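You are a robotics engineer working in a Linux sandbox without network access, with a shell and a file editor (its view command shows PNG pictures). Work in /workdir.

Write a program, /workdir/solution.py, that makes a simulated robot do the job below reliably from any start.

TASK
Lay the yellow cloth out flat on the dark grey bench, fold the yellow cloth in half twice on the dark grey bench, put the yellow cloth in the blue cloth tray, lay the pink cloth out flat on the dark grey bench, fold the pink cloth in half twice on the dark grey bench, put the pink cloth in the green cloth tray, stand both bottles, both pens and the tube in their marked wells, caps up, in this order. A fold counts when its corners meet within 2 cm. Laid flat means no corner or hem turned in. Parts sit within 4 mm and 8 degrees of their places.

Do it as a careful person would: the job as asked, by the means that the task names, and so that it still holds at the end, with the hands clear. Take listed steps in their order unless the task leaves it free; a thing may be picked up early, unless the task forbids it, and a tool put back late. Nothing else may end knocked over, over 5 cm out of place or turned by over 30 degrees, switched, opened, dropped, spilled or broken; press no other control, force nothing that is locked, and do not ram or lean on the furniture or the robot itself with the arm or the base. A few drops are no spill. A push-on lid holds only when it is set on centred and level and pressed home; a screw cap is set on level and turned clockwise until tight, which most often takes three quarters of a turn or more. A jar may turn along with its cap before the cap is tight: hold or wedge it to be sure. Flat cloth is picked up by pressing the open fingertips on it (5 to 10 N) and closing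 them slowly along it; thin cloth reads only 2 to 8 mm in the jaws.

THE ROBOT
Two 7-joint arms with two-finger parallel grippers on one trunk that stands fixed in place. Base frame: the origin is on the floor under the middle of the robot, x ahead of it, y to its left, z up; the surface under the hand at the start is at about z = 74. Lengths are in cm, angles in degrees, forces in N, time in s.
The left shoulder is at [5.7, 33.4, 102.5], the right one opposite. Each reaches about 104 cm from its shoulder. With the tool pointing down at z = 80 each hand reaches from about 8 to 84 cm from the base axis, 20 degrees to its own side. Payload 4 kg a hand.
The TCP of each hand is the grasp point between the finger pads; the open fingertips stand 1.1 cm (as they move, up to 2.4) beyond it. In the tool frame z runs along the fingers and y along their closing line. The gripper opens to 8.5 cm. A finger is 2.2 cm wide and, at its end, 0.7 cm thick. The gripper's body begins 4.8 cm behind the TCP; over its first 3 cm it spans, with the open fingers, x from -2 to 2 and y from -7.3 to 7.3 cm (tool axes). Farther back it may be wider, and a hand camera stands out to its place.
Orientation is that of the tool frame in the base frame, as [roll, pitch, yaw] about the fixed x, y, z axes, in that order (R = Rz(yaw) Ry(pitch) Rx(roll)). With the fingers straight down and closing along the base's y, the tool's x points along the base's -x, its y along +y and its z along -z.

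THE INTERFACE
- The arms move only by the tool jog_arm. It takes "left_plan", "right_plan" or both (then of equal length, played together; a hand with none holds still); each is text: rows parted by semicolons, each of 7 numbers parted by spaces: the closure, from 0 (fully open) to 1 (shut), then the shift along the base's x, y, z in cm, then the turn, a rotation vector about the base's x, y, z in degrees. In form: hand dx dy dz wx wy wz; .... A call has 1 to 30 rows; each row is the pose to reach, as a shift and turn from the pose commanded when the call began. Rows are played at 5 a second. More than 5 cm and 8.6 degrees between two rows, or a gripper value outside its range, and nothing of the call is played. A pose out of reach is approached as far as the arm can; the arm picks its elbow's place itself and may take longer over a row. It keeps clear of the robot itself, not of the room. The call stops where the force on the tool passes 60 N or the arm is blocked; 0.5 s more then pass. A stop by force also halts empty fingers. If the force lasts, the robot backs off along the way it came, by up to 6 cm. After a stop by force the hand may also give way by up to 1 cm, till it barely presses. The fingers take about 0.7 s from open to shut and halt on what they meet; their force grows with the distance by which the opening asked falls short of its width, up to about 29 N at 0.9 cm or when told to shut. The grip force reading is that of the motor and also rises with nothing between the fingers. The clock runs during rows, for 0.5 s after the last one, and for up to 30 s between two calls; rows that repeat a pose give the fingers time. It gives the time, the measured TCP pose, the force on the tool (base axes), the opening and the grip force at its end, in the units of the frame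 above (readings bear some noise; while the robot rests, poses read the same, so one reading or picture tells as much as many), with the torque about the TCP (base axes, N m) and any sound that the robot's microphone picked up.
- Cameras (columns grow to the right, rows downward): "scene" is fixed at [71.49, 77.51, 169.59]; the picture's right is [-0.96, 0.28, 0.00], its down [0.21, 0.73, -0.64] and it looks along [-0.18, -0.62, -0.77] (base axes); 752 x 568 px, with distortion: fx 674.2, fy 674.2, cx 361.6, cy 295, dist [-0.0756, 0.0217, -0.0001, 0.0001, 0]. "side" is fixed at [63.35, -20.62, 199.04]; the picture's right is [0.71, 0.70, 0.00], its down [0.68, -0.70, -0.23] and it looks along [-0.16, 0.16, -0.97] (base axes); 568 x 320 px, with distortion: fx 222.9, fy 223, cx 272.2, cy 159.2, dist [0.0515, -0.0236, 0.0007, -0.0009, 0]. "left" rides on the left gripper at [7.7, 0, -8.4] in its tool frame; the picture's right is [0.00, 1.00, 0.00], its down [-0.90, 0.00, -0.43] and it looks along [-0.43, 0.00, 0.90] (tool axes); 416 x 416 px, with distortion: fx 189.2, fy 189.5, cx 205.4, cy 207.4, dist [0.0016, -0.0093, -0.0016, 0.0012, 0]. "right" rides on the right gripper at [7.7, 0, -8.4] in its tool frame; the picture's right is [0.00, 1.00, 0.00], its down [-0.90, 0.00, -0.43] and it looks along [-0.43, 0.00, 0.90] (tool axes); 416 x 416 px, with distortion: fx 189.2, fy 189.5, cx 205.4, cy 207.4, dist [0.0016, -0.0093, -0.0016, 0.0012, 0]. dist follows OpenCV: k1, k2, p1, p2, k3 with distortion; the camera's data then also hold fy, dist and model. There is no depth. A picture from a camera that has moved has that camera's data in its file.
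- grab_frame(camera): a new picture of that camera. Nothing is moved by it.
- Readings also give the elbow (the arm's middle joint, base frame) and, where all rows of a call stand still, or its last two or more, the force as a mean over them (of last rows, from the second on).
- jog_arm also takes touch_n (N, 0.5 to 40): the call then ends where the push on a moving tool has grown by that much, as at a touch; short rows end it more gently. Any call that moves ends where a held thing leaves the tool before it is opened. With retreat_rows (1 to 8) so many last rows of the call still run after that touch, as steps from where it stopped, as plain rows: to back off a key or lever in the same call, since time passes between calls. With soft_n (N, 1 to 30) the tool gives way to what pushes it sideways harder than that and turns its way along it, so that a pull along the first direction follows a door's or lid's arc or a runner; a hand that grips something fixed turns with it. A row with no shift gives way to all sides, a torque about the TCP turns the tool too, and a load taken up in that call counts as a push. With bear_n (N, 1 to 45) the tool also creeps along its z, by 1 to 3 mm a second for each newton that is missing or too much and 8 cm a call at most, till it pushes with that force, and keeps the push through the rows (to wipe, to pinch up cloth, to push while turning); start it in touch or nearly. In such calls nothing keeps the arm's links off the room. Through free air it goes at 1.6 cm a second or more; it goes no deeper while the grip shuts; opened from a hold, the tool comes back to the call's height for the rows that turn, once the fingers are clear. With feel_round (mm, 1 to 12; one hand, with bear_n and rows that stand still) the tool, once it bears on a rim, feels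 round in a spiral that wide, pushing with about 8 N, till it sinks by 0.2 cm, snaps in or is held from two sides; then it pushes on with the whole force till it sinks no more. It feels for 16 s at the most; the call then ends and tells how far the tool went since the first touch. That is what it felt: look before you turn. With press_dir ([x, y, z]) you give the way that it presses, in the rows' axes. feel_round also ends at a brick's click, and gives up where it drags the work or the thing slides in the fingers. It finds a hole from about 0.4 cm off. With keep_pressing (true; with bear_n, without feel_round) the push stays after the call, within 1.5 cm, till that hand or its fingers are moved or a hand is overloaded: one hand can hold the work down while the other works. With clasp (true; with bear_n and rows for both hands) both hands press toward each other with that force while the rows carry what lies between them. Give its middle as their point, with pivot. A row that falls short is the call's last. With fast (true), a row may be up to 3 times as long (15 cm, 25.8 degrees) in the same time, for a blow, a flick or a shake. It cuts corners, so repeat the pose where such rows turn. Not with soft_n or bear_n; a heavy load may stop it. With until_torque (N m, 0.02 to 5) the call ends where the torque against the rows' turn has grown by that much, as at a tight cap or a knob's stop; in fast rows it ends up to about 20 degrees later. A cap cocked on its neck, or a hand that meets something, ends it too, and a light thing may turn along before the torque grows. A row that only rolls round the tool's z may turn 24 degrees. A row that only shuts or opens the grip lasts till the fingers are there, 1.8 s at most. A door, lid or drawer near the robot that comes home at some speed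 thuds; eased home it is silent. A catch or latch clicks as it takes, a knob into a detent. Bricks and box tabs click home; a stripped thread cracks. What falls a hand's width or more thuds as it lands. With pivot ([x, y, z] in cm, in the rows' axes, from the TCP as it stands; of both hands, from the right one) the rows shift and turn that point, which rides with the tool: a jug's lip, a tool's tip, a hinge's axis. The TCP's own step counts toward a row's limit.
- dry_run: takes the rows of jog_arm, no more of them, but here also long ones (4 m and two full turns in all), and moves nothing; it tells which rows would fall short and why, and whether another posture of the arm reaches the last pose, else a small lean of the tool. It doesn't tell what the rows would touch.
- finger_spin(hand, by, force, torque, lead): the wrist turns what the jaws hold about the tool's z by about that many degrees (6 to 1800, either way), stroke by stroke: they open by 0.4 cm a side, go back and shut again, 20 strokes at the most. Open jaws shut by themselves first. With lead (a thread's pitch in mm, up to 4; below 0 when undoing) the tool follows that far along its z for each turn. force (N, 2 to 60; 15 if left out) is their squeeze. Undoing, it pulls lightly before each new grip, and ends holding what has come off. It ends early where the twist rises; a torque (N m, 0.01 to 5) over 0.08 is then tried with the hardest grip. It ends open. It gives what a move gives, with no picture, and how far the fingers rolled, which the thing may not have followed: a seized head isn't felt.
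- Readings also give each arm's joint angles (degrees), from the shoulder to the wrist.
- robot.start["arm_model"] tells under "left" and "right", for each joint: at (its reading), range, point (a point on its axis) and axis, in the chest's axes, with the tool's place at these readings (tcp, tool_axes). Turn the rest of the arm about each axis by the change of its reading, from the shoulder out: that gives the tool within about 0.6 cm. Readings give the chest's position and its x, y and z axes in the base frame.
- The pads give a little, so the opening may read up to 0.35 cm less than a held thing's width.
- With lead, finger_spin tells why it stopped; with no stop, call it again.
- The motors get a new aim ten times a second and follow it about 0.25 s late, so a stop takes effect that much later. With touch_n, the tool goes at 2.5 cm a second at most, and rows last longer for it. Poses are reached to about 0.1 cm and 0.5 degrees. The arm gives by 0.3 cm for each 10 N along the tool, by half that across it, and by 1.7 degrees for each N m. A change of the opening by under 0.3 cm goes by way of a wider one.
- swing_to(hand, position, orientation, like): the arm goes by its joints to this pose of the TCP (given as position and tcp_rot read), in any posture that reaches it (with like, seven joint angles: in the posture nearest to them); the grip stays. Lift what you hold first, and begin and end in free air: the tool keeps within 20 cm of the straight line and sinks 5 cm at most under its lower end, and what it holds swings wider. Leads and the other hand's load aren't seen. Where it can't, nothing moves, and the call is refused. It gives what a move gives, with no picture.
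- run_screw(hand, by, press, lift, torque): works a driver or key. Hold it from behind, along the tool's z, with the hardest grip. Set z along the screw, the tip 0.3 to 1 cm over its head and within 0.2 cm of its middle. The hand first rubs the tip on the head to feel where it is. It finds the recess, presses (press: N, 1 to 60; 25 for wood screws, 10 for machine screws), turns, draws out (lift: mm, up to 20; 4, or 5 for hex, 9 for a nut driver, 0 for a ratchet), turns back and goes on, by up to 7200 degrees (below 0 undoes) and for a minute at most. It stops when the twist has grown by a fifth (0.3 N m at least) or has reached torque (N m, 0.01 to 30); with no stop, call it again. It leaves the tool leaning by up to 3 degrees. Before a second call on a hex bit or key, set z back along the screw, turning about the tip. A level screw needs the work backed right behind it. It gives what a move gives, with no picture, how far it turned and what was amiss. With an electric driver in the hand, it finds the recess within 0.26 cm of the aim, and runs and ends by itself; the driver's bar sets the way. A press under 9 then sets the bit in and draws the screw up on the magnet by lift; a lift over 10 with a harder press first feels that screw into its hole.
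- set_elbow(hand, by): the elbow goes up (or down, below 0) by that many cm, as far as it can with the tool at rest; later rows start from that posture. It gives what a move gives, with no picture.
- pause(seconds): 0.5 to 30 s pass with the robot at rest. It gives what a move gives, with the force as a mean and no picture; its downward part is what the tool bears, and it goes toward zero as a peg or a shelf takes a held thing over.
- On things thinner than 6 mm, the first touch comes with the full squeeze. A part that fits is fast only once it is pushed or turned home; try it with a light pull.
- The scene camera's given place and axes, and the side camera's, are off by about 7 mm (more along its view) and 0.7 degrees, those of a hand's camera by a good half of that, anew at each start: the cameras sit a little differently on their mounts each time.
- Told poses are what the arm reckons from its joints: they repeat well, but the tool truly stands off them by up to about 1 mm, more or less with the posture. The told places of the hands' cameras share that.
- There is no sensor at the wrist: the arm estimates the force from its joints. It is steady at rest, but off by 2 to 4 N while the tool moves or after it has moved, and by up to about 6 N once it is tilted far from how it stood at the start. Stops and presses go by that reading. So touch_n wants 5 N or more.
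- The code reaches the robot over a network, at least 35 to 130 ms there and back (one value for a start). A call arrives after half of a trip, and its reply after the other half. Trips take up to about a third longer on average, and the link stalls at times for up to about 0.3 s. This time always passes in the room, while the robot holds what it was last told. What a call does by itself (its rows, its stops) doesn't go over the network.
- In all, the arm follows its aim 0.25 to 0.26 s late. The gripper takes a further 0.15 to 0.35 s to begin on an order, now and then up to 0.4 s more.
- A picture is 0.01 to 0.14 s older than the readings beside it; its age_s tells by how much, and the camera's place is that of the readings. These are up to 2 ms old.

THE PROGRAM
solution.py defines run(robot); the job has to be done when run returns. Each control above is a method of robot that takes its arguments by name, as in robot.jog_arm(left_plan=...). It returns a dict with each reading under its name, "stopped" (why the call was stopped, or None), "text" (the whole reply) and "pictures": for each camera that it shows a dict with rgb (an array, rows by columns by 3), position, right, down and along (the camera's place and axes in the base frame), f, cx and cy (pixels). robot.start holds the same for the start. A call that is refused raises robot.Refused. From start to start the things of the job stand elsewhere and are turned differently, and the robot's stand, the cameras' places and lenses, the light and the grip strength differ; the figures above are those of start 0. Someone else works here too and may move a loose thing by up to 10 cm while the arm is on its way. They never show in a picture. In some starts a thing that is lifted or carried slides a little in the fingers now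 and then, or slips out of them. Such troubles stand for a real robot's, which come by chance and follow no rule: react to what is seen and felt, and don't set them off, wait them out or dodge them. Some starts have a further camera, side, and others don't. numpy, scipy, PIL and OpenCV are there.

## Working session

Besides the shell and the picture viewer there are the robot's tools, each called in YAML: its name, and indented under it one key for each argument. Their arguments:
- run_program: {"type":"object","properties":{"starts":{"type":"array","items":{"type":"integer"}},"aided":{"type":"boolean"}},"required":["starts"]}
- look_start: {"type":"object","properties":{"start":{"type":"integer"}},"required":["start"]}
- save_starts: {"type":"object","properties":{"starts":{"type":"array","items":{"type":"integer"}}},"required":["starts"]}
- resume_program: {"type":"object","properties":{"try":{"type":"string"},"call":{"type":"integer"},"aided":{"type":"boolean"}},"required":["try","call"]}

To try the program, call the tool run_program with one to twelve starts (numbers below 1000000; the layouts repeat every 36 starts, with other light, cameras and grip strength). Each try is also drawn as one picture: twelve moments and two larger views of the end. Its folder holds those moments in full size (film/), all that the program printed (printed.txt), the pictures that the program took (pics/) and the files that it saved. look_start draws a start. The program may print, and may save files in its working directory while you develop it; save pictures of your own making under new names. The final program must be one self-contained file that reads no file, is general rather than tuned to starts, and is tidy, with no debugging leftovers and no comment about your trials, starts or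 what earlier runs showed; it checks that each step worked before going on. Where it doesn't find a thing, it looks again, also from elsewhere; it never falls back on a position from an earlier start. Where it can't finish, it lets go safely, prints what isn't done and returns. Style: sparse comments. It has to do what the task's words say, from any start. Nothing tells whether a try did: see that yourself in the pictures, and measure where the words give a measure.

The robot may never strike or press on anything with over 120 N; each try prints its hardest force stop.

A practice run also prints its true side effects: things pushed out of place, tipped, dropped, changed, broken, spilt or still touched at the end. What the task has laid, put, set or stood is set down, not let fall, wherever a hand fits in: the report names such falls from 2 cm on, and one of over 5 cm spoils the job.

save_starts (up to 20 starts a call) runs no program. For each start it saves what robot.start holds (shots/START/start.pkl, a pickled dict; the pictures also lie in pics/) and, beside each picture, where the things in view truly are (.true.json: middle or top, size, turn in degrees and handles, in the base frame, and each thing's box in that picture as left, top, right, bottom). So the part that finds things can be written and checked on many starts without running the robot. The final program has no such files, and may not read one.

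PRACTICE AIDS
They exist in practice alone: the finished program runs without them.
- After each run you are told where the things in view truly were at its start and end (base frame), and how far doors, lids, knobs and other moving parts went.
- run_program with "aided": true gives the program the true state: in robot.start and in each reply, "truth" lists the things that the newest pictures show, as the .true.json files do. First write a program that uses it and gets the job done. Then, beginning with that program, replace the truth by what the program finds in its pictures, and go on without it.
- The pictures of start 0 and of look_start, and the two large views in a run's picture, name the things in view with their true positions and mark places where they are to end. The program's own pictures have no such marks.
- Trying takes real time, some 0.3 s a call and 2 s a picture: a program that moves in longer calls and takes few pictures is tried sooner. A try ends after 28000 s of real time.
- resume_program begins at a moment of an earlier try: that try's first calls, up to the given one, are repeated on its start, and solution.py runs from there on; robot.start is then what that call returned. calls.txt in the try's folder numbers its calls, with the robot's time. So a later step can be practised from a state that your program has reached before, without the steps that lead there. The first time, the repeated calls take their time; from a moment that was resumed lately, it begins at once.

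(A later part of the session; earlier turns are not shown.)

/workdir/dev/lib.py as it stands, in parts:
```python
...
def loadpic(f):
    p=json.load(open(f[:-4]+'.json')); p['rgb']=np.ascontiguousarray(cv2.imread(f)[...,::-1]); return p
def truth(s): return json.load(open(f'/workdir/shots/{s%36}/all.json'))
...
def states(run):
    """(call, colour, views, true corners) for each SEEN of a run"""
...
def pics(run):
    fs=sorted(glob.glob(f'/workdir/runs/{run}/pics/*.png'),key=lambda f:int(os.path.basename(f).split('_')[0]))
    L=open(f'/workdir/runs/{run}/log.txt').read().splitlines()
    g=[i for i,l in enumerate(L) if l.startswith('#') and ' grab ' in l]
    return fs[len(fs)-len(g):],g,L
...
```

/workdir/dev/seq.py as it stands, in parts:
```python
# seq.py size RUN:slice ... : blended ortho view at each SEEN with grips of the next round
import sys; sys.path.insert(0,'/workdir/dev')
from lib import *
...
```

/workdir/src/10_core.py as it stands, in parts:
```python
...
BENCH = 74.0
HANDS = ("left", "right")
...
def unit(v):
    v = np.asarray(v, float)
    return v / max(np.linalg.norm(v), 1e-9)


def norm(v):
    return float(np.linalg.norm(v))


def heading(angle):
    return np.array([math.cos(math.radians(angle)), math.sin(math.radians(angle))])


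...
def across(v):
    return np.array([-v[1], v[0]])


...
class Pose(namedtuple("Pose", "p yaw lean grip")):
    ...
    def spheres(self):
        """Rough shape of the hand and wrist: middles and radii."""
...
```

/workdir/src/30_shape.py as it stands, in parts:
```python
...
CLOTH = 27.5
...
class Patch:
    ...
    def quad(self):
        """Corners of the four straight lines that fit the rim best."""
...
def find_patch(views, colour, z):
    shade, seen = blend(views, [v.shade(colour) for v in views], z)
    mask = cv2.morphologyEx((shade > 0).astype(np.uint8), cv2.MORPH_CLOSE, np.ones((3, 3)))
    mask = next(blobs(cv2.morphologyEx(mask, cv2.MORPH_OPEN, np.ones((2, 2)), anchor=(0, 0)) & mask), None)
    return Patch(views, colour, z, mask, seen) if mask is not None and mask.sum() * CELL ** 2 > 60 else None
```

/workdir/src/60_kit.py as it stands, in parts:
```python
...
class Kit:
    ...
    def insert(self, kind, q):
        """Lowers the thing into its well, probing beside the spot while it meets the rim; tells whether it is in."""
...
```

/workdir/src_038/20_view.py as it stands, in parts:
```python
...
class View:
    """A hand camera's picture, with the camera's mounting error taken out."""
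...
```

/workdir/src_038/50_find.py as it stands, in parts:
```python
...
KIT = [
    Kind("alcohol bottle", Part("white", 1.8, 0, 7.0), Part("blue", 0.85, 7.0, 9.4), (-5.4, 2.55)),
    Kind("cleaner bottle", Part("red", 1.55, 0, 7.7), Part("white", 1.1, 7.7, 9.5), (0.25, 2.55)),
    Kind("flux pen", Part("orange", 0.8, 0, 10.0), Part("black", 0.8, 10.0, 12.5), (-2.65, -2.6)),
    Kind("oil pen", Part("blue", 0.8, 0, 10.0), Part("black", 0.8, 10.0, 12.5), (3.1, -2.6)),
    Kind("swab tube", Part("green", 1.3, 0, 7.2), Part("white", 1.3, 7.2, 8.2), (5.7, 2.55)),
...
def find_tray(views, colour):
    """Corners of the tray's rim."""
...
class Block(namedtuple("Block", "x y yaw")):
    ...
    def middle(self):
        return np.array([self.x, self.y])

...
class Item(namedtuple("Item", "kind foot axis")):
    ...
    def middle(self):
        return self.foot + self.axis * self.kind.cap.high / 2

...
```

View /workdir/v/a.png

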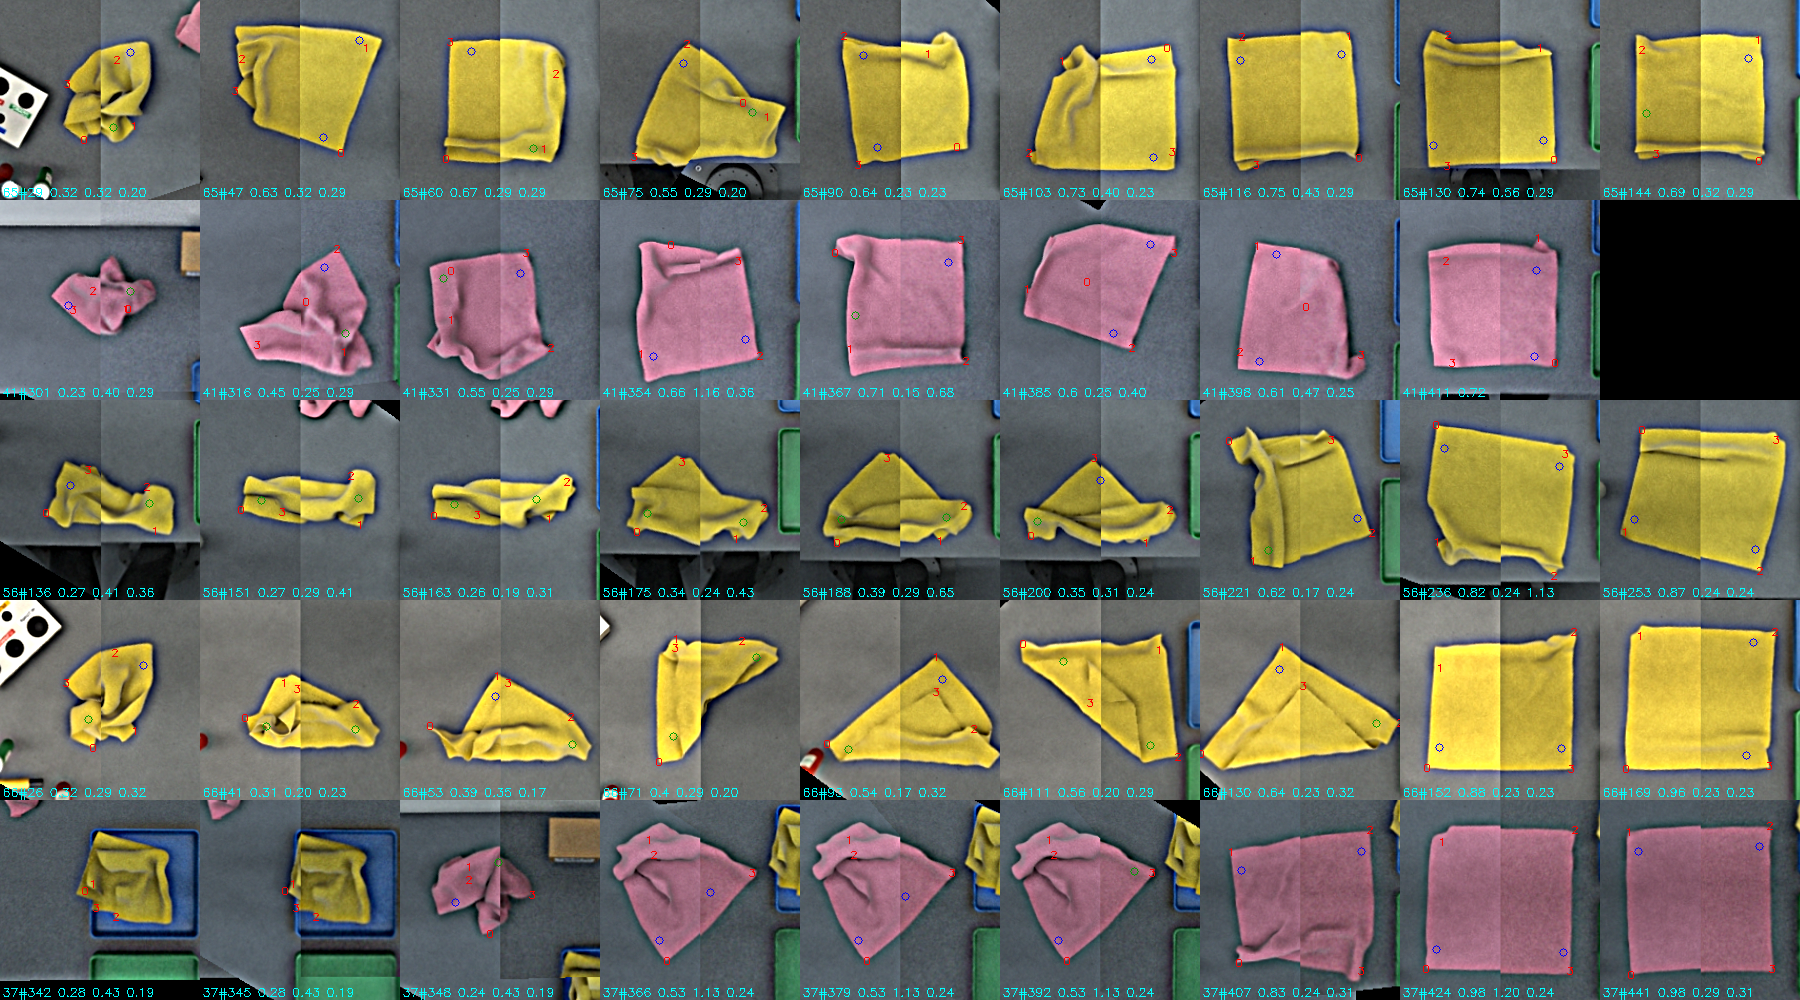

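View /workdir/runs/039_start44/film.png

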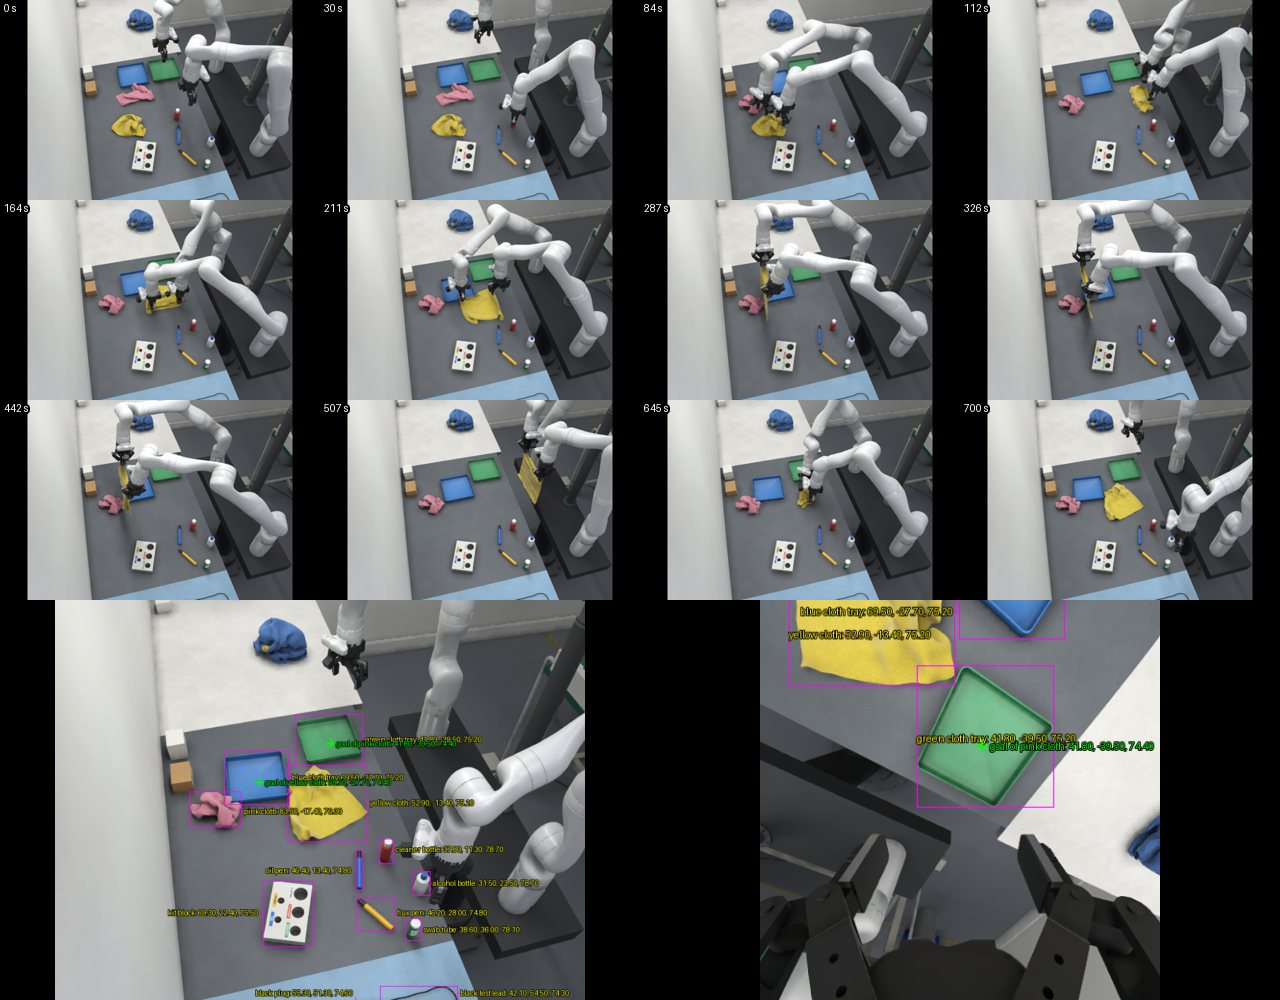

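```bash
cd /workdir && grep -n -A22 "ROUND stale . None" runs/039_start44/log.txt | cut -c1-210 | head -60; grep -n -B1 -A16 "PARK 2.6" runs/039_start50/log.txt | cut -c1-250
```

```text
317:ROUND stale 7 None
318-#251 jog_ 2s t=562.8 l 38.1 36.0 103.9 y150 l-0,0 F2,-1,1 w8.51/0   
319-#252 jog_ 4s t=567.4 r 46.3 -11.9 87.0 y-117 l-0,0 F2,-1,-2 w6.05/0   
320-#253 jog_ 1s t=568.8 r 46.4 -11.9 77.9 y-117 l-0,-0 F3,-0,-3 w6.05/0   
321-#254 jog_ 2s t=572.3 r 46.3 -11.9 78.0 y-117 l-0,-0 F3,1,-4 w0.00/31   
322-#255 jog_ 2s t=573.2 r 46.3 -11.8 81.5 y-117 l-0,0 F0,2,0 w0.00/32   
323-#256 jog_ 2s t=575.4 r 46.3 -11.9 77.0 y-117 l-0,-0 F-0,0,-2 w5.96/0   
324-#257 jog_ 4s t=578.9 r 46.3 -11.9 77.0 y-117 l-0,-0 F-0,1,-3 w0.00/31   
325-#258 jog_ 1s t=579.9 r 46.3 -11.8 80.5 y-117 l-0,-0 F1,1,-1 w0.00/32   
326-#259 jog_ 1s t=581.6 r 46.4 -11.8 80.4 y-117 l-0,-0 F0,1,-2 w6.01/0   
327-#260 jog_ 1s t=582.6 r 46.2 -11.9 76.7 y-117 l0,0 F1,0,-2 w6.01/0   
328-#261 jog_ 3s t=584.3 r 46.3 -11.9 76.0 y-117 l0,0 F0,-0,9 w6.07/2  {'bear_n': 8, 'press_dir': [0, 0, -1]} 
329-#262 jog_ 8s t=588.1 r 46.4 -11.8 76.5 y-117 l0,0 F1,0,8 w0.24/38  {'bear_n': 8, 'press_dir': [0, 0, -1]} 
330-#263 jog_ 15s t=593.4 r 42.0 -19.9 80.1 y-117 l-0,-0 F1,1,-2 w0.24/39   
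331-#264 jog_ 4s t=595.0 r 42.0 -19.8 80.1 y-117 l-0,-0 F2,1,-1 w3.04/0   
332-#265 jog_ 2s t=596.1 r 42.1 -19.8 87.0 y-117 l-0,-0 F1,2,-2 w3.04/0   
333-#266 jog_ 3s t=599.2 l 46.1 1.0 107.1 y150 l-0,-0 F1,1,1 w8.51/0 r 46.2 -24.2 106.9 y-117 l-0,0 F-0,-2,-1 w8.51/0   
334-#267 grab 1s t=599.2 left  
335-#268 grab 1s t=599.2 right  
336-SEEN yellow area 206 [9.8, 22.5, 11.0, 17.6] dent 2.38 whole  TRUE 0.28 79.6 [7.3, 12.2, 8.2, 11.7] at [[54.1, -8.9, 74.3], [47.7, -12.5, 74.1], [39.8, -21.8, 74.1], [47.2, -18.3, 74.1]]
337-ROUND stale 0 [([45.2, -11.5], True), ([45.1, -23.3], False)]
338-#269 jog_ 3s t=602.4 l 45.0 -11.5 87.0 y168 l8,-1 F2,-2,0 w6.07/0 r 44.9 -23.5 87.0 y-132 l5,6 F3,1,-2 w6.01/0   
339-#270 jog_ 2s t=603.7 l 44.9 -11.5 76.9 y169 l8,-2 F0,-1,2 w6.07/0   
22-SEEN pink area 209 [17.0, 8.1, 22.6, 15.1] dent 3.37 whole  TRUE 0.31 79.2 [6.9, 11.9, 9.3, 8.5] at [[50.9, -27.9, 74.1], [57.3, -25.2, 74.1], [68.0, -30.5, 74.2], [59.1, -28.5, 76.1]]
23:PARK 2.6
24-#13 jog_ 10s t=26.1 l 38.0 36.0 104.0 y150 l-0,0 F1,3,0 w8.52/0   
25-#14 jog_ 12s t=30.6 r 57.0 -23.1 87.0 y-86 l0,-0 F-0,-1,2 w6.12/0   
26-#15 jog_ 8s t=32.0 r 57.1 -23.2 79.1 y-87 l-0,0 F1,0,1 w6.12/0   
27-#16 jog_ 17s t=35.4 r 57.1 -23.2 79.1 y-87 l-0,0 F0,0,1 w0.00/21   
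28-#17 jog_ 3s t=36.4 r 57.1 -23.2 82.7 y-87 l-0,0 F-0,1,-1 w0.00/22   
29-#18 jog_ 8s t=38.5 r 57.1 -23.1 77.9 y-86 l-0,0 F0,2,1 w6.01/0   
30-#19 jog_ 60s t=51.2 r 57.1 -23.2 77.9 y-86 l0,0 F-1,1,-0 w0.23/26   
31-#20 jog_ 8s t=52.1 r 57.0 -23.1 81.4 y-86 l0,0 F-0,1,0 w0.23/27   
32-#21 jog_ 34s t=57.6 r 79.0 -25.0 80.5 y-86 l8,1 F0,-0,0 w0.23/28   
33-#22 jog_ 11s t=59.4 r 79.0 -24.9 80.5 y-86 l8,1 F1,0,1 w3.04/0   
34-#23 jog_ 2s t=60.3 r 79.0 -24.9 87.0 y-86 l10,1 F1,-0,2 w3.04/0   
35-#24 jog_ 10s t=63.8 l 68.6 -2.4 106.9 y150 l17,-10 F-1,1,0 w8.52/0 r 72.0 -33.3 106.9 y-86 l12,-0 F1,-1,1 w8.52/0   
36-#25 grab 3s t=63.8 left  
37-#26 grab 1s t=63.8 right  
38-SEEN pink area 267 [18.1, 13.6, 18.8, 18.4] dent 5.67 whole  TRUE 0.38 81.5 [9.4, 11.6, 16.0, 17.5] at [[68.3, -16.4, 75.6], [74.8, -9.8, 74.1], [84.4, -16.4, 74.1], [78.0, -31.0, 75.3]]
39-PARK 22.8
```

```bash
cd /workdir && sed -n 1,75p runs/039_start44/log.txt | cut -c1-190 | grep -v "^find\|^mount"; cat > dev/trays.py <<'E'
import sys; sys.path.insert(0,'/workdir/dev')
from lib import *
for d in sorted(glob.glob('/workdir/runs/'+sys.argv[1]+'*')):
    run=os.path.basename(d); fs,g,L=pics(run)
    mounts=dict(zip(HANDS,[np.array(eval(l[6:l.index(']')+1])) for l in L if l.startswith('mount')]))
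    last={}; out=[]
    for f,i in zip(fs,g):
        if not f.endswith('right.png'): continue
        v=View(loadpic(f),'right',mounts['right'])
        for c in ('blue','green'):
            t=find_tray([v],c)
            if t is not None and (c not in last or norm(t.mean(0)-last[c])>1.2):
                last[c]=t.mean(0); out.append((L[i].split()[0],c[0],np.round(last[c],1).tolist()))
    print(run,out)
E
python3 dev/trays.py 039
```

```text
#1 jog_ 5s t=2.3 l 42.0 14.1 106.0 y60 l0,0 F0,-0,2 w8.51/0 r 42.0 -14.0 106.0 y-60 l0,-0 F0,0,-3 w8.51/0   
#2 grab 3s t=2.3 left  
#3 grab 2s t=2.3 right  
#4 jog_ 7s t=5.9 l 57.1 22.0 106.0 y160 l20,0 F1,-0,1 w8.51/0 r 57.0 -22.0 105.9 y-160 l20,0 F0,-1,-2 w8.51/0   
#5 grab 4s t=5.9 left  
#6 grab 2s t=5.9 right  
#7 jog_ 6s t=8.7 l 43.9 36.0 106.1 y235 l0,-0 F2,-0,2 w8.51/0 r 44.0 -36.0 106.0 y-235 l0,-0 F1,0,-3 w8.51/0   
#8 grab 2s t=8.7 left  
#9 grab 3s t=8.7 right  
zone [46.2, -11.7]
block [69.3, 22.5, 68.0] 0.75
ASIDE cleaner bottle [44.81, 1.77, 74.0] [38.01, 11.1, 74.0]
GRIP cleaner bottle [5.7, 150.0, 0.0, 150.0, 0.0] tried 0
#11 jog_ 5s t=22.6 l 44.9 1.8 87.7 y150 l-0,0 F2,1,0 w5.52/0   
#12 grab 1s t=22.6 left  
LOOK cleaner bottle [44.87, 1.62, 78.75] [0.0, 0.0, 1.0] 0.62 [0.55, 0.31, 0.99] TRUE [[44.8, 1.8, 78.7], -17.0, 0]
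#13 jog_ 2s t=24.6 l 44.8 1.7 80.6 y150 l0,0 F2,-1,2 w5.52/0   
#14 jog_ 4s t=26.8 l 44.9 1.6 80.7 y150 l0,-0 F-0,0,2 w3.08/38   
#15 jog_ 2s t=28.3 l 44.9 1.6 92.1 y150 l-0,0 F1,1,0 w3.08/38   
#16 jog_ 4s t=30.3 l 38.0 11.2 84.1 y150 l-0,-0 F1,1,3 w3.08/38   
#17 jog_ 6s t=32.6 l 38.0 11.1 80.7 y150 l0,-0 F-0,0,3 w3.08/38  {'touch_n': 7} 
#18 jog_ 2s t=34.2 l 38.0 11.1 80.6 y150 l0,-0 F-1,1,0 w4.31/0   
#19 jog_ 2s t=35.3 l 38.0 11.0 87.0 y150 l0,-0 F-0,1,1 w4.31/0   
#20 jog_ 4s t=37.2 l 27.3 15.0 95.9 y150 l-0,0 F3,-1,1 w8.51/0   
#21 grab 1s t=37.2 left  
#22 jog_ 3s t=39.8 l 59.6 -4.7 107.0 y150 l9,-7 F0,-1,2 w8.51/0 r 65.4 -33.8 107.0 y-235 l-0,0 F1,0,1 w8.51/0   
#23 grab 1s t=39.8 left  
#24 grab 1s t=39.8 right  
SEEN pink area 229 [20.1, 14.4, 22.9, 13.7] dent 5.89 whole  TRUE 0.34 78.0 [13.3, 12.4, 12.2, 11.6] at [[54.9, -24.2, 74.1], [67.2, -29.3, 74.6], [78.5, -24.3, 74.1], [66.4, -25.8, 74.1]]
PARK 8.0
#25 jog_ 5s t=43.8 l 38.1 35.9 104.1 y150 l0,-0 F1,2,2 w8.51/0   
#26 jog_ 4s t=45.7 r 62.8 -21.8 87.0 y-232 l-0,-0 F1,0,-2 w6.05/0   
#27 jog_ 3s t=47.2 r 62.9 -21.8 79.1 y-232 l-0,0 F1,0,-2 w6.05/0   
#28 jog_ 78s t=64.2 r 62.9 -21.8 79.1 y-232 l-0,0 F1,-0,-2 w0.15/39   
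#29 jog_ 8s t=65.1 r 62.9 -21.8 82.5 y-232 l-0,0 F1,-0,-2 w0.15/39   
#30 jog_ 30s t=70.1 r 79.3 -19.7 80.7 y-232 l10,2 F0,0,-2 w0.15/39   
#31 jog_ 7s t=71.6 r 79.2 -19.7 80.5 y-232 l10,2 F-1,0,-3 w2.97/0   
#32 jog_ 2s t=72.5 r 79.2 -19.7 87.0 y-232 l12,3 F2,2,-4 w2.97/0   
#33 jog_ 4s t=76.1 l 68.4 2.3 107.0 y150 l18,-9 F2,-1,3 w8.51/0 r 72.1 -28.7 107.0 y-232 l12,1 F1,0,-2 w8.51/0   
#34 grab 2s t=76.1 left  
#35 grab 1s t=76.1 right  
SEEN pink area 146 [12.4, 10.7, 16.0, 10.8] dent 1.93 whole  TRUE 0.21 81.1 [8.8, 3.4, 4.3, 14.2] at [[78.5, -10.4, 74.1], [80.9, -18.8, 75.0], [78.1, -20.6, 74.1], [79.9, -24.5, 74.1]]
PARK 28.0
DONE freeing the bench
#36 jog_ 3s t=78.6 l 68.2 15.2 107.0 y150 l10,-3 F1,0,1 w8.51/0 r 68.3 -13.0 107.0 y-232 l10,3 F2,2,-2 w8.51/0   
#37 grab 1s t=78.6 left  
#38 grab 1s t=78.6 right  
SEEN yellow area 207 [12.2, 12.1, 22.2, 15.5] dent 3.83 whole  TRUE 0.3 80.2 [8.9, 10.9, 8.7, 8.8] at [[64.4, 4.4, 74.1], [70.1, -2.5, 74.1], [79.4, 3.2, 74.1], [72.3, 8.1, 75.3]]
ROUND stale 0 [([68.0, 5.4], False), ([76.8, -3.0], False)]
#39 jog_ 5s t=83.7 l 67.5 5.4 87.0 y194 l16,4 F0,-1,4 w6.05/0 r 76.4 -3.2 87.1 y-146 l13,9 F1,0,-2 w6.01/0   
#40 jog_ 4s t=85.2 l 67.4 5.3 79.3 y194 l15,4 F0,-1,0 w6.05/0 r 76.3 -3.4 79.2 y-146 l13,9 F1,2,-2 w6.01/0   
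#41 jog_ 12s t=88.7 l 67.4 5.3 79.3 y194 l15,4 F2,-2,1 w0.00/31 r 76.3 -3.4 79.3 y-146 l13,9 F1,-0,-1 w0.15/39   
#42 jog_ 5s t=89.7 l 67.5 5.4 82.8 y194 l15,4 F2,-2,0 w0.00/31 r 76.3 -3.3 82.8 y-146 l13,9 F0,1,-0 w0.15/39   
#43 jog_ 8s t=91.7 l 67.5 5.1 78.5 y194 l16,4 F1,-0,4 w5.96/0   
#44 jog_ 28s t=100.5 l 67.4 5.2 78.2 y194 l16,4 F2,0,2 w0.33/39   
#45 jog_ 5s t=101.5 l 67.4 5.2 81.7 y194 l16,4 F4,-1,0 w0.33/38   
#46 jog_ 16s t=104.4 l 67.2 -5.6 106.1 y147 l17,-11 F1,0,1 w0.33/39 r 67.2 -18.0 106.0 y-192 l16,-3 F0,0,-2 w0.15/38   
#47 jog_ 9s t=106.2 l 67.2 -3.6 106.0 y147 l17,-11 F2,-2,2 w0.33/39 r 67.2 -19.9 106.0 y-192 l16,-3 F2,1,-3 w0.15/38  {'touch_n': 5} stopped in row 7 (left hand): the force on the tool chang
LAY whole False way -1.0 span 12.33 taut 16.36
#48 jog_ 18s t=109.6 l 35.3 -3.7 80.6 y148 l14,-9 F3,-2,1 w0.33/38 r 35.2 -19.6 80.6 y-192 l16,-3 F0,2,-0 w0.15/38   
#49 jog_ 8s t=111.3 l 35.3 -3.6 80.5 y148 l14,-8 F1,-2,2 w2.99/0 r 35.2 -19.7 80.6 y-192 l16,-3 F0,0,-2 w2.97/0   
#50 jog_ 3s t=112.4 l 35.3 -3.6 87.1 y148 l14,-8 F0,-1,2 w2.99/0 r 35.1 -19.7 86.9 y-192 l16,-3 F-1,1,1 w2.97/0   
#51 jog_ 3s t=114.3 l 46.1 0.8 107.0 y148 l-0,-0 F0,0,-0 w8.51/0 r 46.3 -24.1 107.0 y-192 l-0,-0 F0,2,-1 w8.51/0   
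#52 grab 1s t=114.3 left  
#53 grab 1s t=114.3 right  
SEEN yellow area 214 [13.0, 24.3, 8.7, 17.7] dent 2.17 whole  TRUE 0.3 79.5 [8.4, 9.1, 16.3, 3.8] at [[37.8, -4.3, 74.1], [43.6, -10.4, 74.1], [43.3, -19.5, 74.1], [40.6, -3.6, 76.5]]
ROUND stale 1 [([38.2, -3.8], False), ([39.8, -19.8], False)]
#54 jog_ 2s t=117.1 l 38.2 -3.8 87.0 y90 l-0,0 F1,-1,2 w6.01/0 r 39.5 -20.0 87.0 y-131 l5,6 F2,-0,-3 w6.01/0   
039_start37 [('#3', 'g', [36.9, -29.1]), ('#6', 'b', [60.2, -29.4]), ('#366', 'b', [58.8, -29.3])]
039_start39 [('#6', 'b', [68.9, -34.9]), ('#9', 'g', [46.7, -34.4])]
039_start40 [('#3', 'g', [41.7, -28.4]), ('#6', 'b', [64.7, -29.0]), ('#9', 'b', [63.6, -29.7]), ('#9', 'g', [42.1, -29.9]), ('#12', 'b', [64.7, -29.3]), ('#12', 'g', [43.3, -29.6]), ('#26', 'b', [64.9, -27.8]), ('#40', 'g', [41.9, -28.9])]
039_start41 [('#3', 'g', [36.7, -32.6]), ('#9', 'b', [59.0, -34.8]), ('#9', 'g', [36.8, -34.6])]
039_start44 [('#6', 'b', [64.5, -39.2]), ('#9', 'g', [42.0, -39.5]), ('#35', 'b', [63.5, -31.7]), ('#100', 'b', [63.5, -26.6]), ('#233', 'b', [69.3, -27.6])]
039_start47 [('#3', 'g', [29.6, -43.8]), ('#14', 'b', [52.2, -44.0])]
039_start50 [('#6', 'b', [64.8, -44.5]), ('#9', 'g', [41.7, -44.5])]
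039_start52 [('#3', 'g', [36.7, -33.7]), ('#9', 'b', [59.4, -34.5])]
039_start56 [('#6', 'b', [69.1, -29.4]), ('#9', 'g', [46.6, -29.7]), ('#200', 'g', [46.8, -28.5])]
039_start59 []
039_start65 [('#3', 'g', [47.0, -24.7]), ('#6', 'b', [69.0, -24.6])]
039_start66 [('#3', 'g', [31.8, -34.0]), ('#9', 'b', [54.3, -34.5])]
```

```bash
cd /workdir
python3 - <<'E'
import sys; sys.path.insert(0,'/workdir/dev')
from lib import *
tot={}
for n in range(36):
    T=truth(n); b=T['bench']['top']; rim=b[1]-21.75; row=[]
    for k in KIT:
        t=T[k.name]; ax=np.array([0,0,1.]) if t['tilt']<45 else np.append(heading(t['yaw']-90),0)
        it=Item(k,np.array(t['centre'])-ax*k.cap.high/2,ax); s=it.spheres()
        y=(s[:,1]).min()-rim
        lane=s[np.abs(s[:,0]-49)<9]; yl=lane[:,1].min()-rim if len(lane) else 99
        for name,c in (('now',y<(38 if it.standing else 34)),('all39.5',y<39.5),('lane40',y<(38 if it.standing else 34) or yl<40),('shift10',y<(48 if it.standing else 44))):
            tot[name]=tot.get(name,0)+c
        if y<41: row.append((k.name[:3],round(it.middle[0]),round(y)))
    print(n,b[0],rim,row)
print(tot)
E
```

```text
0 58.8 -19.75 [('cle', 41, 34), ('flu', 38, 40)]
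1 58.8 -19.75 [('cle', 32, 40), ('flu', 47, 41)]
2 63.8 -29.75 [('alc', 49, 38), ('swa', 41, 39)]
3 68.8 -24.75 [('alc', 46, 38), ('oil', 53, 39)]
4 63.8 -19.75 []
5 58.8 -24.75 []
6 63.8 -19.75 [('alc', 45, 34)]
7 58.8 -24.75 [('cle', 50, 41), ('oil', 30, 37)]
8 63.8 -29.75 [('cle', 45, 32), ('oil', 47, 37)]
9 63.8 -24.75 [('flu', 54, 37), ('swa', 38, 27)]
10 53.8 -24.75 [('cle', 29, 26), ('swa', 31, 37)]
11 53.8 -34.75 [('flu', 39, 39)]
12 58.8 -34.75 [('swa', 46, 33)]
13 63.8 -19.75 [('flu', 42, 41), ('oil', 34, 40)]
14 63.8 -34.75 []
15 68.8 -29.75 [('alc', 59, 32)]
16 58.8 -24.75 []
17 58.8 -29.75 [('swa', 42, 36)]
18 58.8 -19.75 [('flu', 36, 41), ('swa', 44, 40)]
19 53.8 -29.75 []
20 68.8 -19.75 [('alc', 56, 37), ('oil', 38, 41)]
21 63.8 -29.75 [('alc', 46, 40), ('oil', 34, 39), ('swa', 51, 39)]
22 58.8 -19.75 [('cle', 39, 31), ('oil', 38, 38)]
23 68.8 -29.75 []
24 63.8 -24.75 [('alc', 49, 38), ('oil', 41, 39)]
25 58.8 -24.75 [('alc', 33, 39), ('cle', 50, 30)]
26 58.8 -24.75 [('alc', 34, 29), ('swa', 31, 40)]
27 63.8 -29.75 [('cle', 38, 37)]
28 63.8 -14.75 [('oil', 48, 36)]
29 68.8 -14.75 [('oil', 40, 39)]
30 53.8 -24.75 [('cle', 33, 40)]
31 63.8 -29.75 [('alc', 34, 40)]
32 53.8 -24.75 [('alc', 41, 31), ('cle', 29, 31), ('flu', 21, 40)]
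33 58.8 -19.75 [('cle', 45, 31), ('flu', 44, 36)]
34 53.8 -24.75 [('swa', 30, 40)]
35 58.8 -14.75 [('alc', 47, 37)]
{'now': np.int64(18), 'all39.5': np.int64(35), 'lane40': np.int64(32), 'shift10': np.int64(78)}
```

```bash
cd /workdir && cat > dev/ears.py <<'E'
import sys; sys.path.insert(0,'/workdir/dev')
from lib import *
import re
ims=[]
for d in sorted(glob.glob('/workdir/runs/'+sys.argv[1]+'*')):
    run=os.path.basename(d)
    for n,(col,vs,c) in states(run).items():
        if len(vs)<2 or np.linalg.norm(c-np.roll(c,1,0),axis=1).min()<20: continue
        p=find_patch(vs,col,BENCH+.2)
        if not p or np.abs(p.sides-CLOTH).max()>2.2: continue
        gaps=np.linalg.norm(p.quad[:,None]-p.rim,axis=-1).min(1)
        out=[]
        for T,g in zip(p.quad,gaps):
            k=np.linalg.norm(c[:,:2]-T,axis=1).argmin(); o=unit(T-p.quad.mean(0))
            if g>.6:
                # outline depth along both hems, 3.5 cm from the corner
                e=[unit(q-T) for q in p.quad if 20<norm(q-T)<33]
                off=[np.linalg.norm(p.rim-(T+4*u),axis=1).min() for u in e]
                out.append('c%d g%.1f in%.1f side%.1f z%.1f off%.1f,%.1f'%(k,g,(T-c[k,:2])@o,(c[k,:2]-T)@across(o),c[k,2]-74.1,*off))
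        if out: print(run[-2:],n,np.round(p.sides,1).tolist(),'dent %.1f'%p.dent,' | '.join(out))
E
python3 dev/ears.py 039
```

```text
37 93 [27.4, 27.5, 25.7, 26.0] dent 1.0 c2 g0.7 in0.2 side0.0 z0.0 off0.2,0.3
37 111 [27.2, 27.1, 27.2, 26.7] dent 0.6 c2 g0.6 in0.1 side0.1 z0.0 off0.1,0.3
37 227 [26.6, 26.9, 27.1, 27.2] dent 0.8 c1 g0.7 in1.1 side-0.4 z1.3 off0.2,0.1 | c2 g0.8 in0.3 side-0.3 z0.0 off0.1,0.0
37 244 [26.7, 27.8, 27.3, 27.3] dent 1.1 c1 g1.1 in1.2 side-0.1 z1.2 off0.1,0.2
37 261 [27.2, 27.4, 27.0, 27.2] dent 0.8 c1 g0.8 in0.9 side-0.2 z1.2 off0.0,0.4
37 295 [27.1, 26.8, 27.2, 27.1] dent 1.3 c1 g1.3 in1.5 side-0.3 z0.9 off0.2,0.1
37 424 [27.2, 26.9, 27.2, 27.4] dent 1.8 c2 g0.8 in0.1 side-0.5 z0.0 off0.0,0.2 | c1 g1.8 in3.2 side0.5 z0.0 off0.2,0.1 | c0 g0.6 in0.3 side-0.2 z0.0 off0.2,0.3
37 441 [27.0, 27.0, 27.1, 27.0] dent 0.9 c1 g0.7 in0.3 side-0.2 z0.0 off0.1,0.1
37 475 [27.5, 27.3, 27.1, 26.9] dent 0.8 c2 g0.8 in0.4 side-0.1 z0.0 off0.2,0.0 | c1 g0.7 in0.1 side-0.5 z0.0 off0.5,0.1
39 174 [26.2, 27.2, 27.4, 27.8] dent 0.8 c1 g0.8 in0.7 side-0.3 z1.3 off0.2,0.2
39 191 [27.1, 26.9, 27.5, 27.3] dent 1.0 c3 g0.9 in0.4 side-1.4 z0.2 off0.2,0.1
39 208 [27.3, 27.2, 27.4, 26.1] dent 0.8 c1 g0.7 in0.8 side-0.2 z1.6 off0.1,0.1
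39 226 [27.3, 27.9, 27.5, 27.3] dent 1.2 c1 g1.2 in0.5 side0.0 z1.6 off0.2,0.1
39 366 [27.7, 27.6, 27.1, 27.7] dent 0.6 c2 g0.6 in0.9 side-0.4 z0.3 off0.1,0.1
40 276 [26.7, 26.5, 26.9, 26.4] dent 2.2 c1 g2.2 in3.7 side0.6 z0.0 off0.1,0.1 | c0 g0.8 in0.2 side-0.2 z0.0 off0.1,0.2
40 293 [27.3, 26.8, 26.9, 26.5] dent 1.8 c1 g1.8 in3.1 side-0.2 z0.0 off0.1,0.1
40 310 [26.3, 27.0, 26.4, 26.5] dent 1.5 c2 g1.0 in-0.0 side0.2 z0.0 off0.3,0.1 | c1 g1.5 in2.4 side-0.6 z0.0 off0.1,0.1
40 327 [26.4, 27.1, 25.9, 26.1] dent 1.4 c2 g0.9 in-0.1 side0.0 z0.0 off0.1,0.0 | c1 g1.4 in2.5 side-0.7 z0.0 off0.1,0.1
40 344 [26.5, 26.9, 26.2, 26.5] dent 1.1 c2 g0.7 in-0.2 side-0.1 z0.0 off0.1,0.1 | c1 g1.1 in2.1 side-0.5 z0.0 off0.1,0.1 | c0 g0.7 in0.2 side-0.8 z0.0 off0.1,0.2
40 362 [27.2, 26.5, 26.8, 27.0] dent 1.7 c1 g1.7 in2.9 side-0.2 z0.0 off0.1,0.1
41 251 [27.3, 27.0, 26.6, 26.8] dent 0.6 c1 g0.6 in0.3 side0.1 z0.5 off0.1,0.2
44 130 [26.8, 26.4, 26.5, 26.9] dent 0.9 c1 g0.9 in0.5 side-0.2 z0.4 off0.2,0.3
44 147 [26.2, 26.7, 27.0, 26.2] dent 1.5 c0 g1.5 in1.0 side0.8 z0.4 off0.6,0.6
44 164 [27.4, 25.6, 26.6, 26.9] dent 1.1 c3 g1.1 in0.6 side-0.4 z0.4 off0.0,0.7
44 250 [27.4, 26.6, 27.4, 27.1] dent 0.8 c2 g0.8 in0.4 side0.0 z0.0 off0.0,0.1
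50 117 [27.1, 27.4, 27.4, 27.5] dent 3.2 c1 g3.2 in5.8 side1.1 z0.0 off0.1,1.2
50 169 [27.3, 27.0, 26.9, 27.0] dent 1.6 c2 g0.6 in0.1 side-0.2 z0.3 off0.1,0.1 | c3 g1.6 in2.8 side-0.0 z0.0 off0.0,0.2
52 73 [27.5, 27.1, 26.3, 27.2] dent 1.3 c2 g0.7 in0.7 side-0.5 z0.0 off0.1,0.3 | c3 g1.3 in2.3 side0.3 z0.0 off0.2,0.0
52 90 [27.2, 27.0, 27.0, 27.0] dent 1.4 c3 g1.4 in2.4 side0.1 z0.0 off0.1,0.1
52 175 [27.8, 27.6, 27.1, 25.9] dent 1.4 c3 g1.4 in2.3 side0.1 z0.0 off0.1,0.2 | c0 g1.1 in0.7 side-0.6 z0.3 off0.3,0.3
52 193 [27.9, 28.2, 25.5, 25.5] dent 2.2 c3 g1.4 in2.4 side0.1 z0.0 off0.1,0.1 | c0 g1.4 in1.0 side-0.9 z0.2 off0.2,0.4 | c1 g2.2 in1.9 side0.2 z0.0 off1.2,0.0
56 270 [27.0, 27.0, 27.6, 26.8] dent 0.7 c3 g0.6 in0.2 side0.8 z0.0 off0.1,0.1Traceback (most recent call last):
  File "/workdir/dev/ears.py", line 7, in <module>
    for n,(col,vs,c) in states(run).items():
                        ~~~~~~^^^^^
  File "/workdir/dev/lib.py", line 16, in states
    f=open(run+'/seen.pkl','rb'); seen=[]
FileNotFoundError: [Errno 2] No such file or directory: '/workdir/runs/039_start59/seen.pkl'
```

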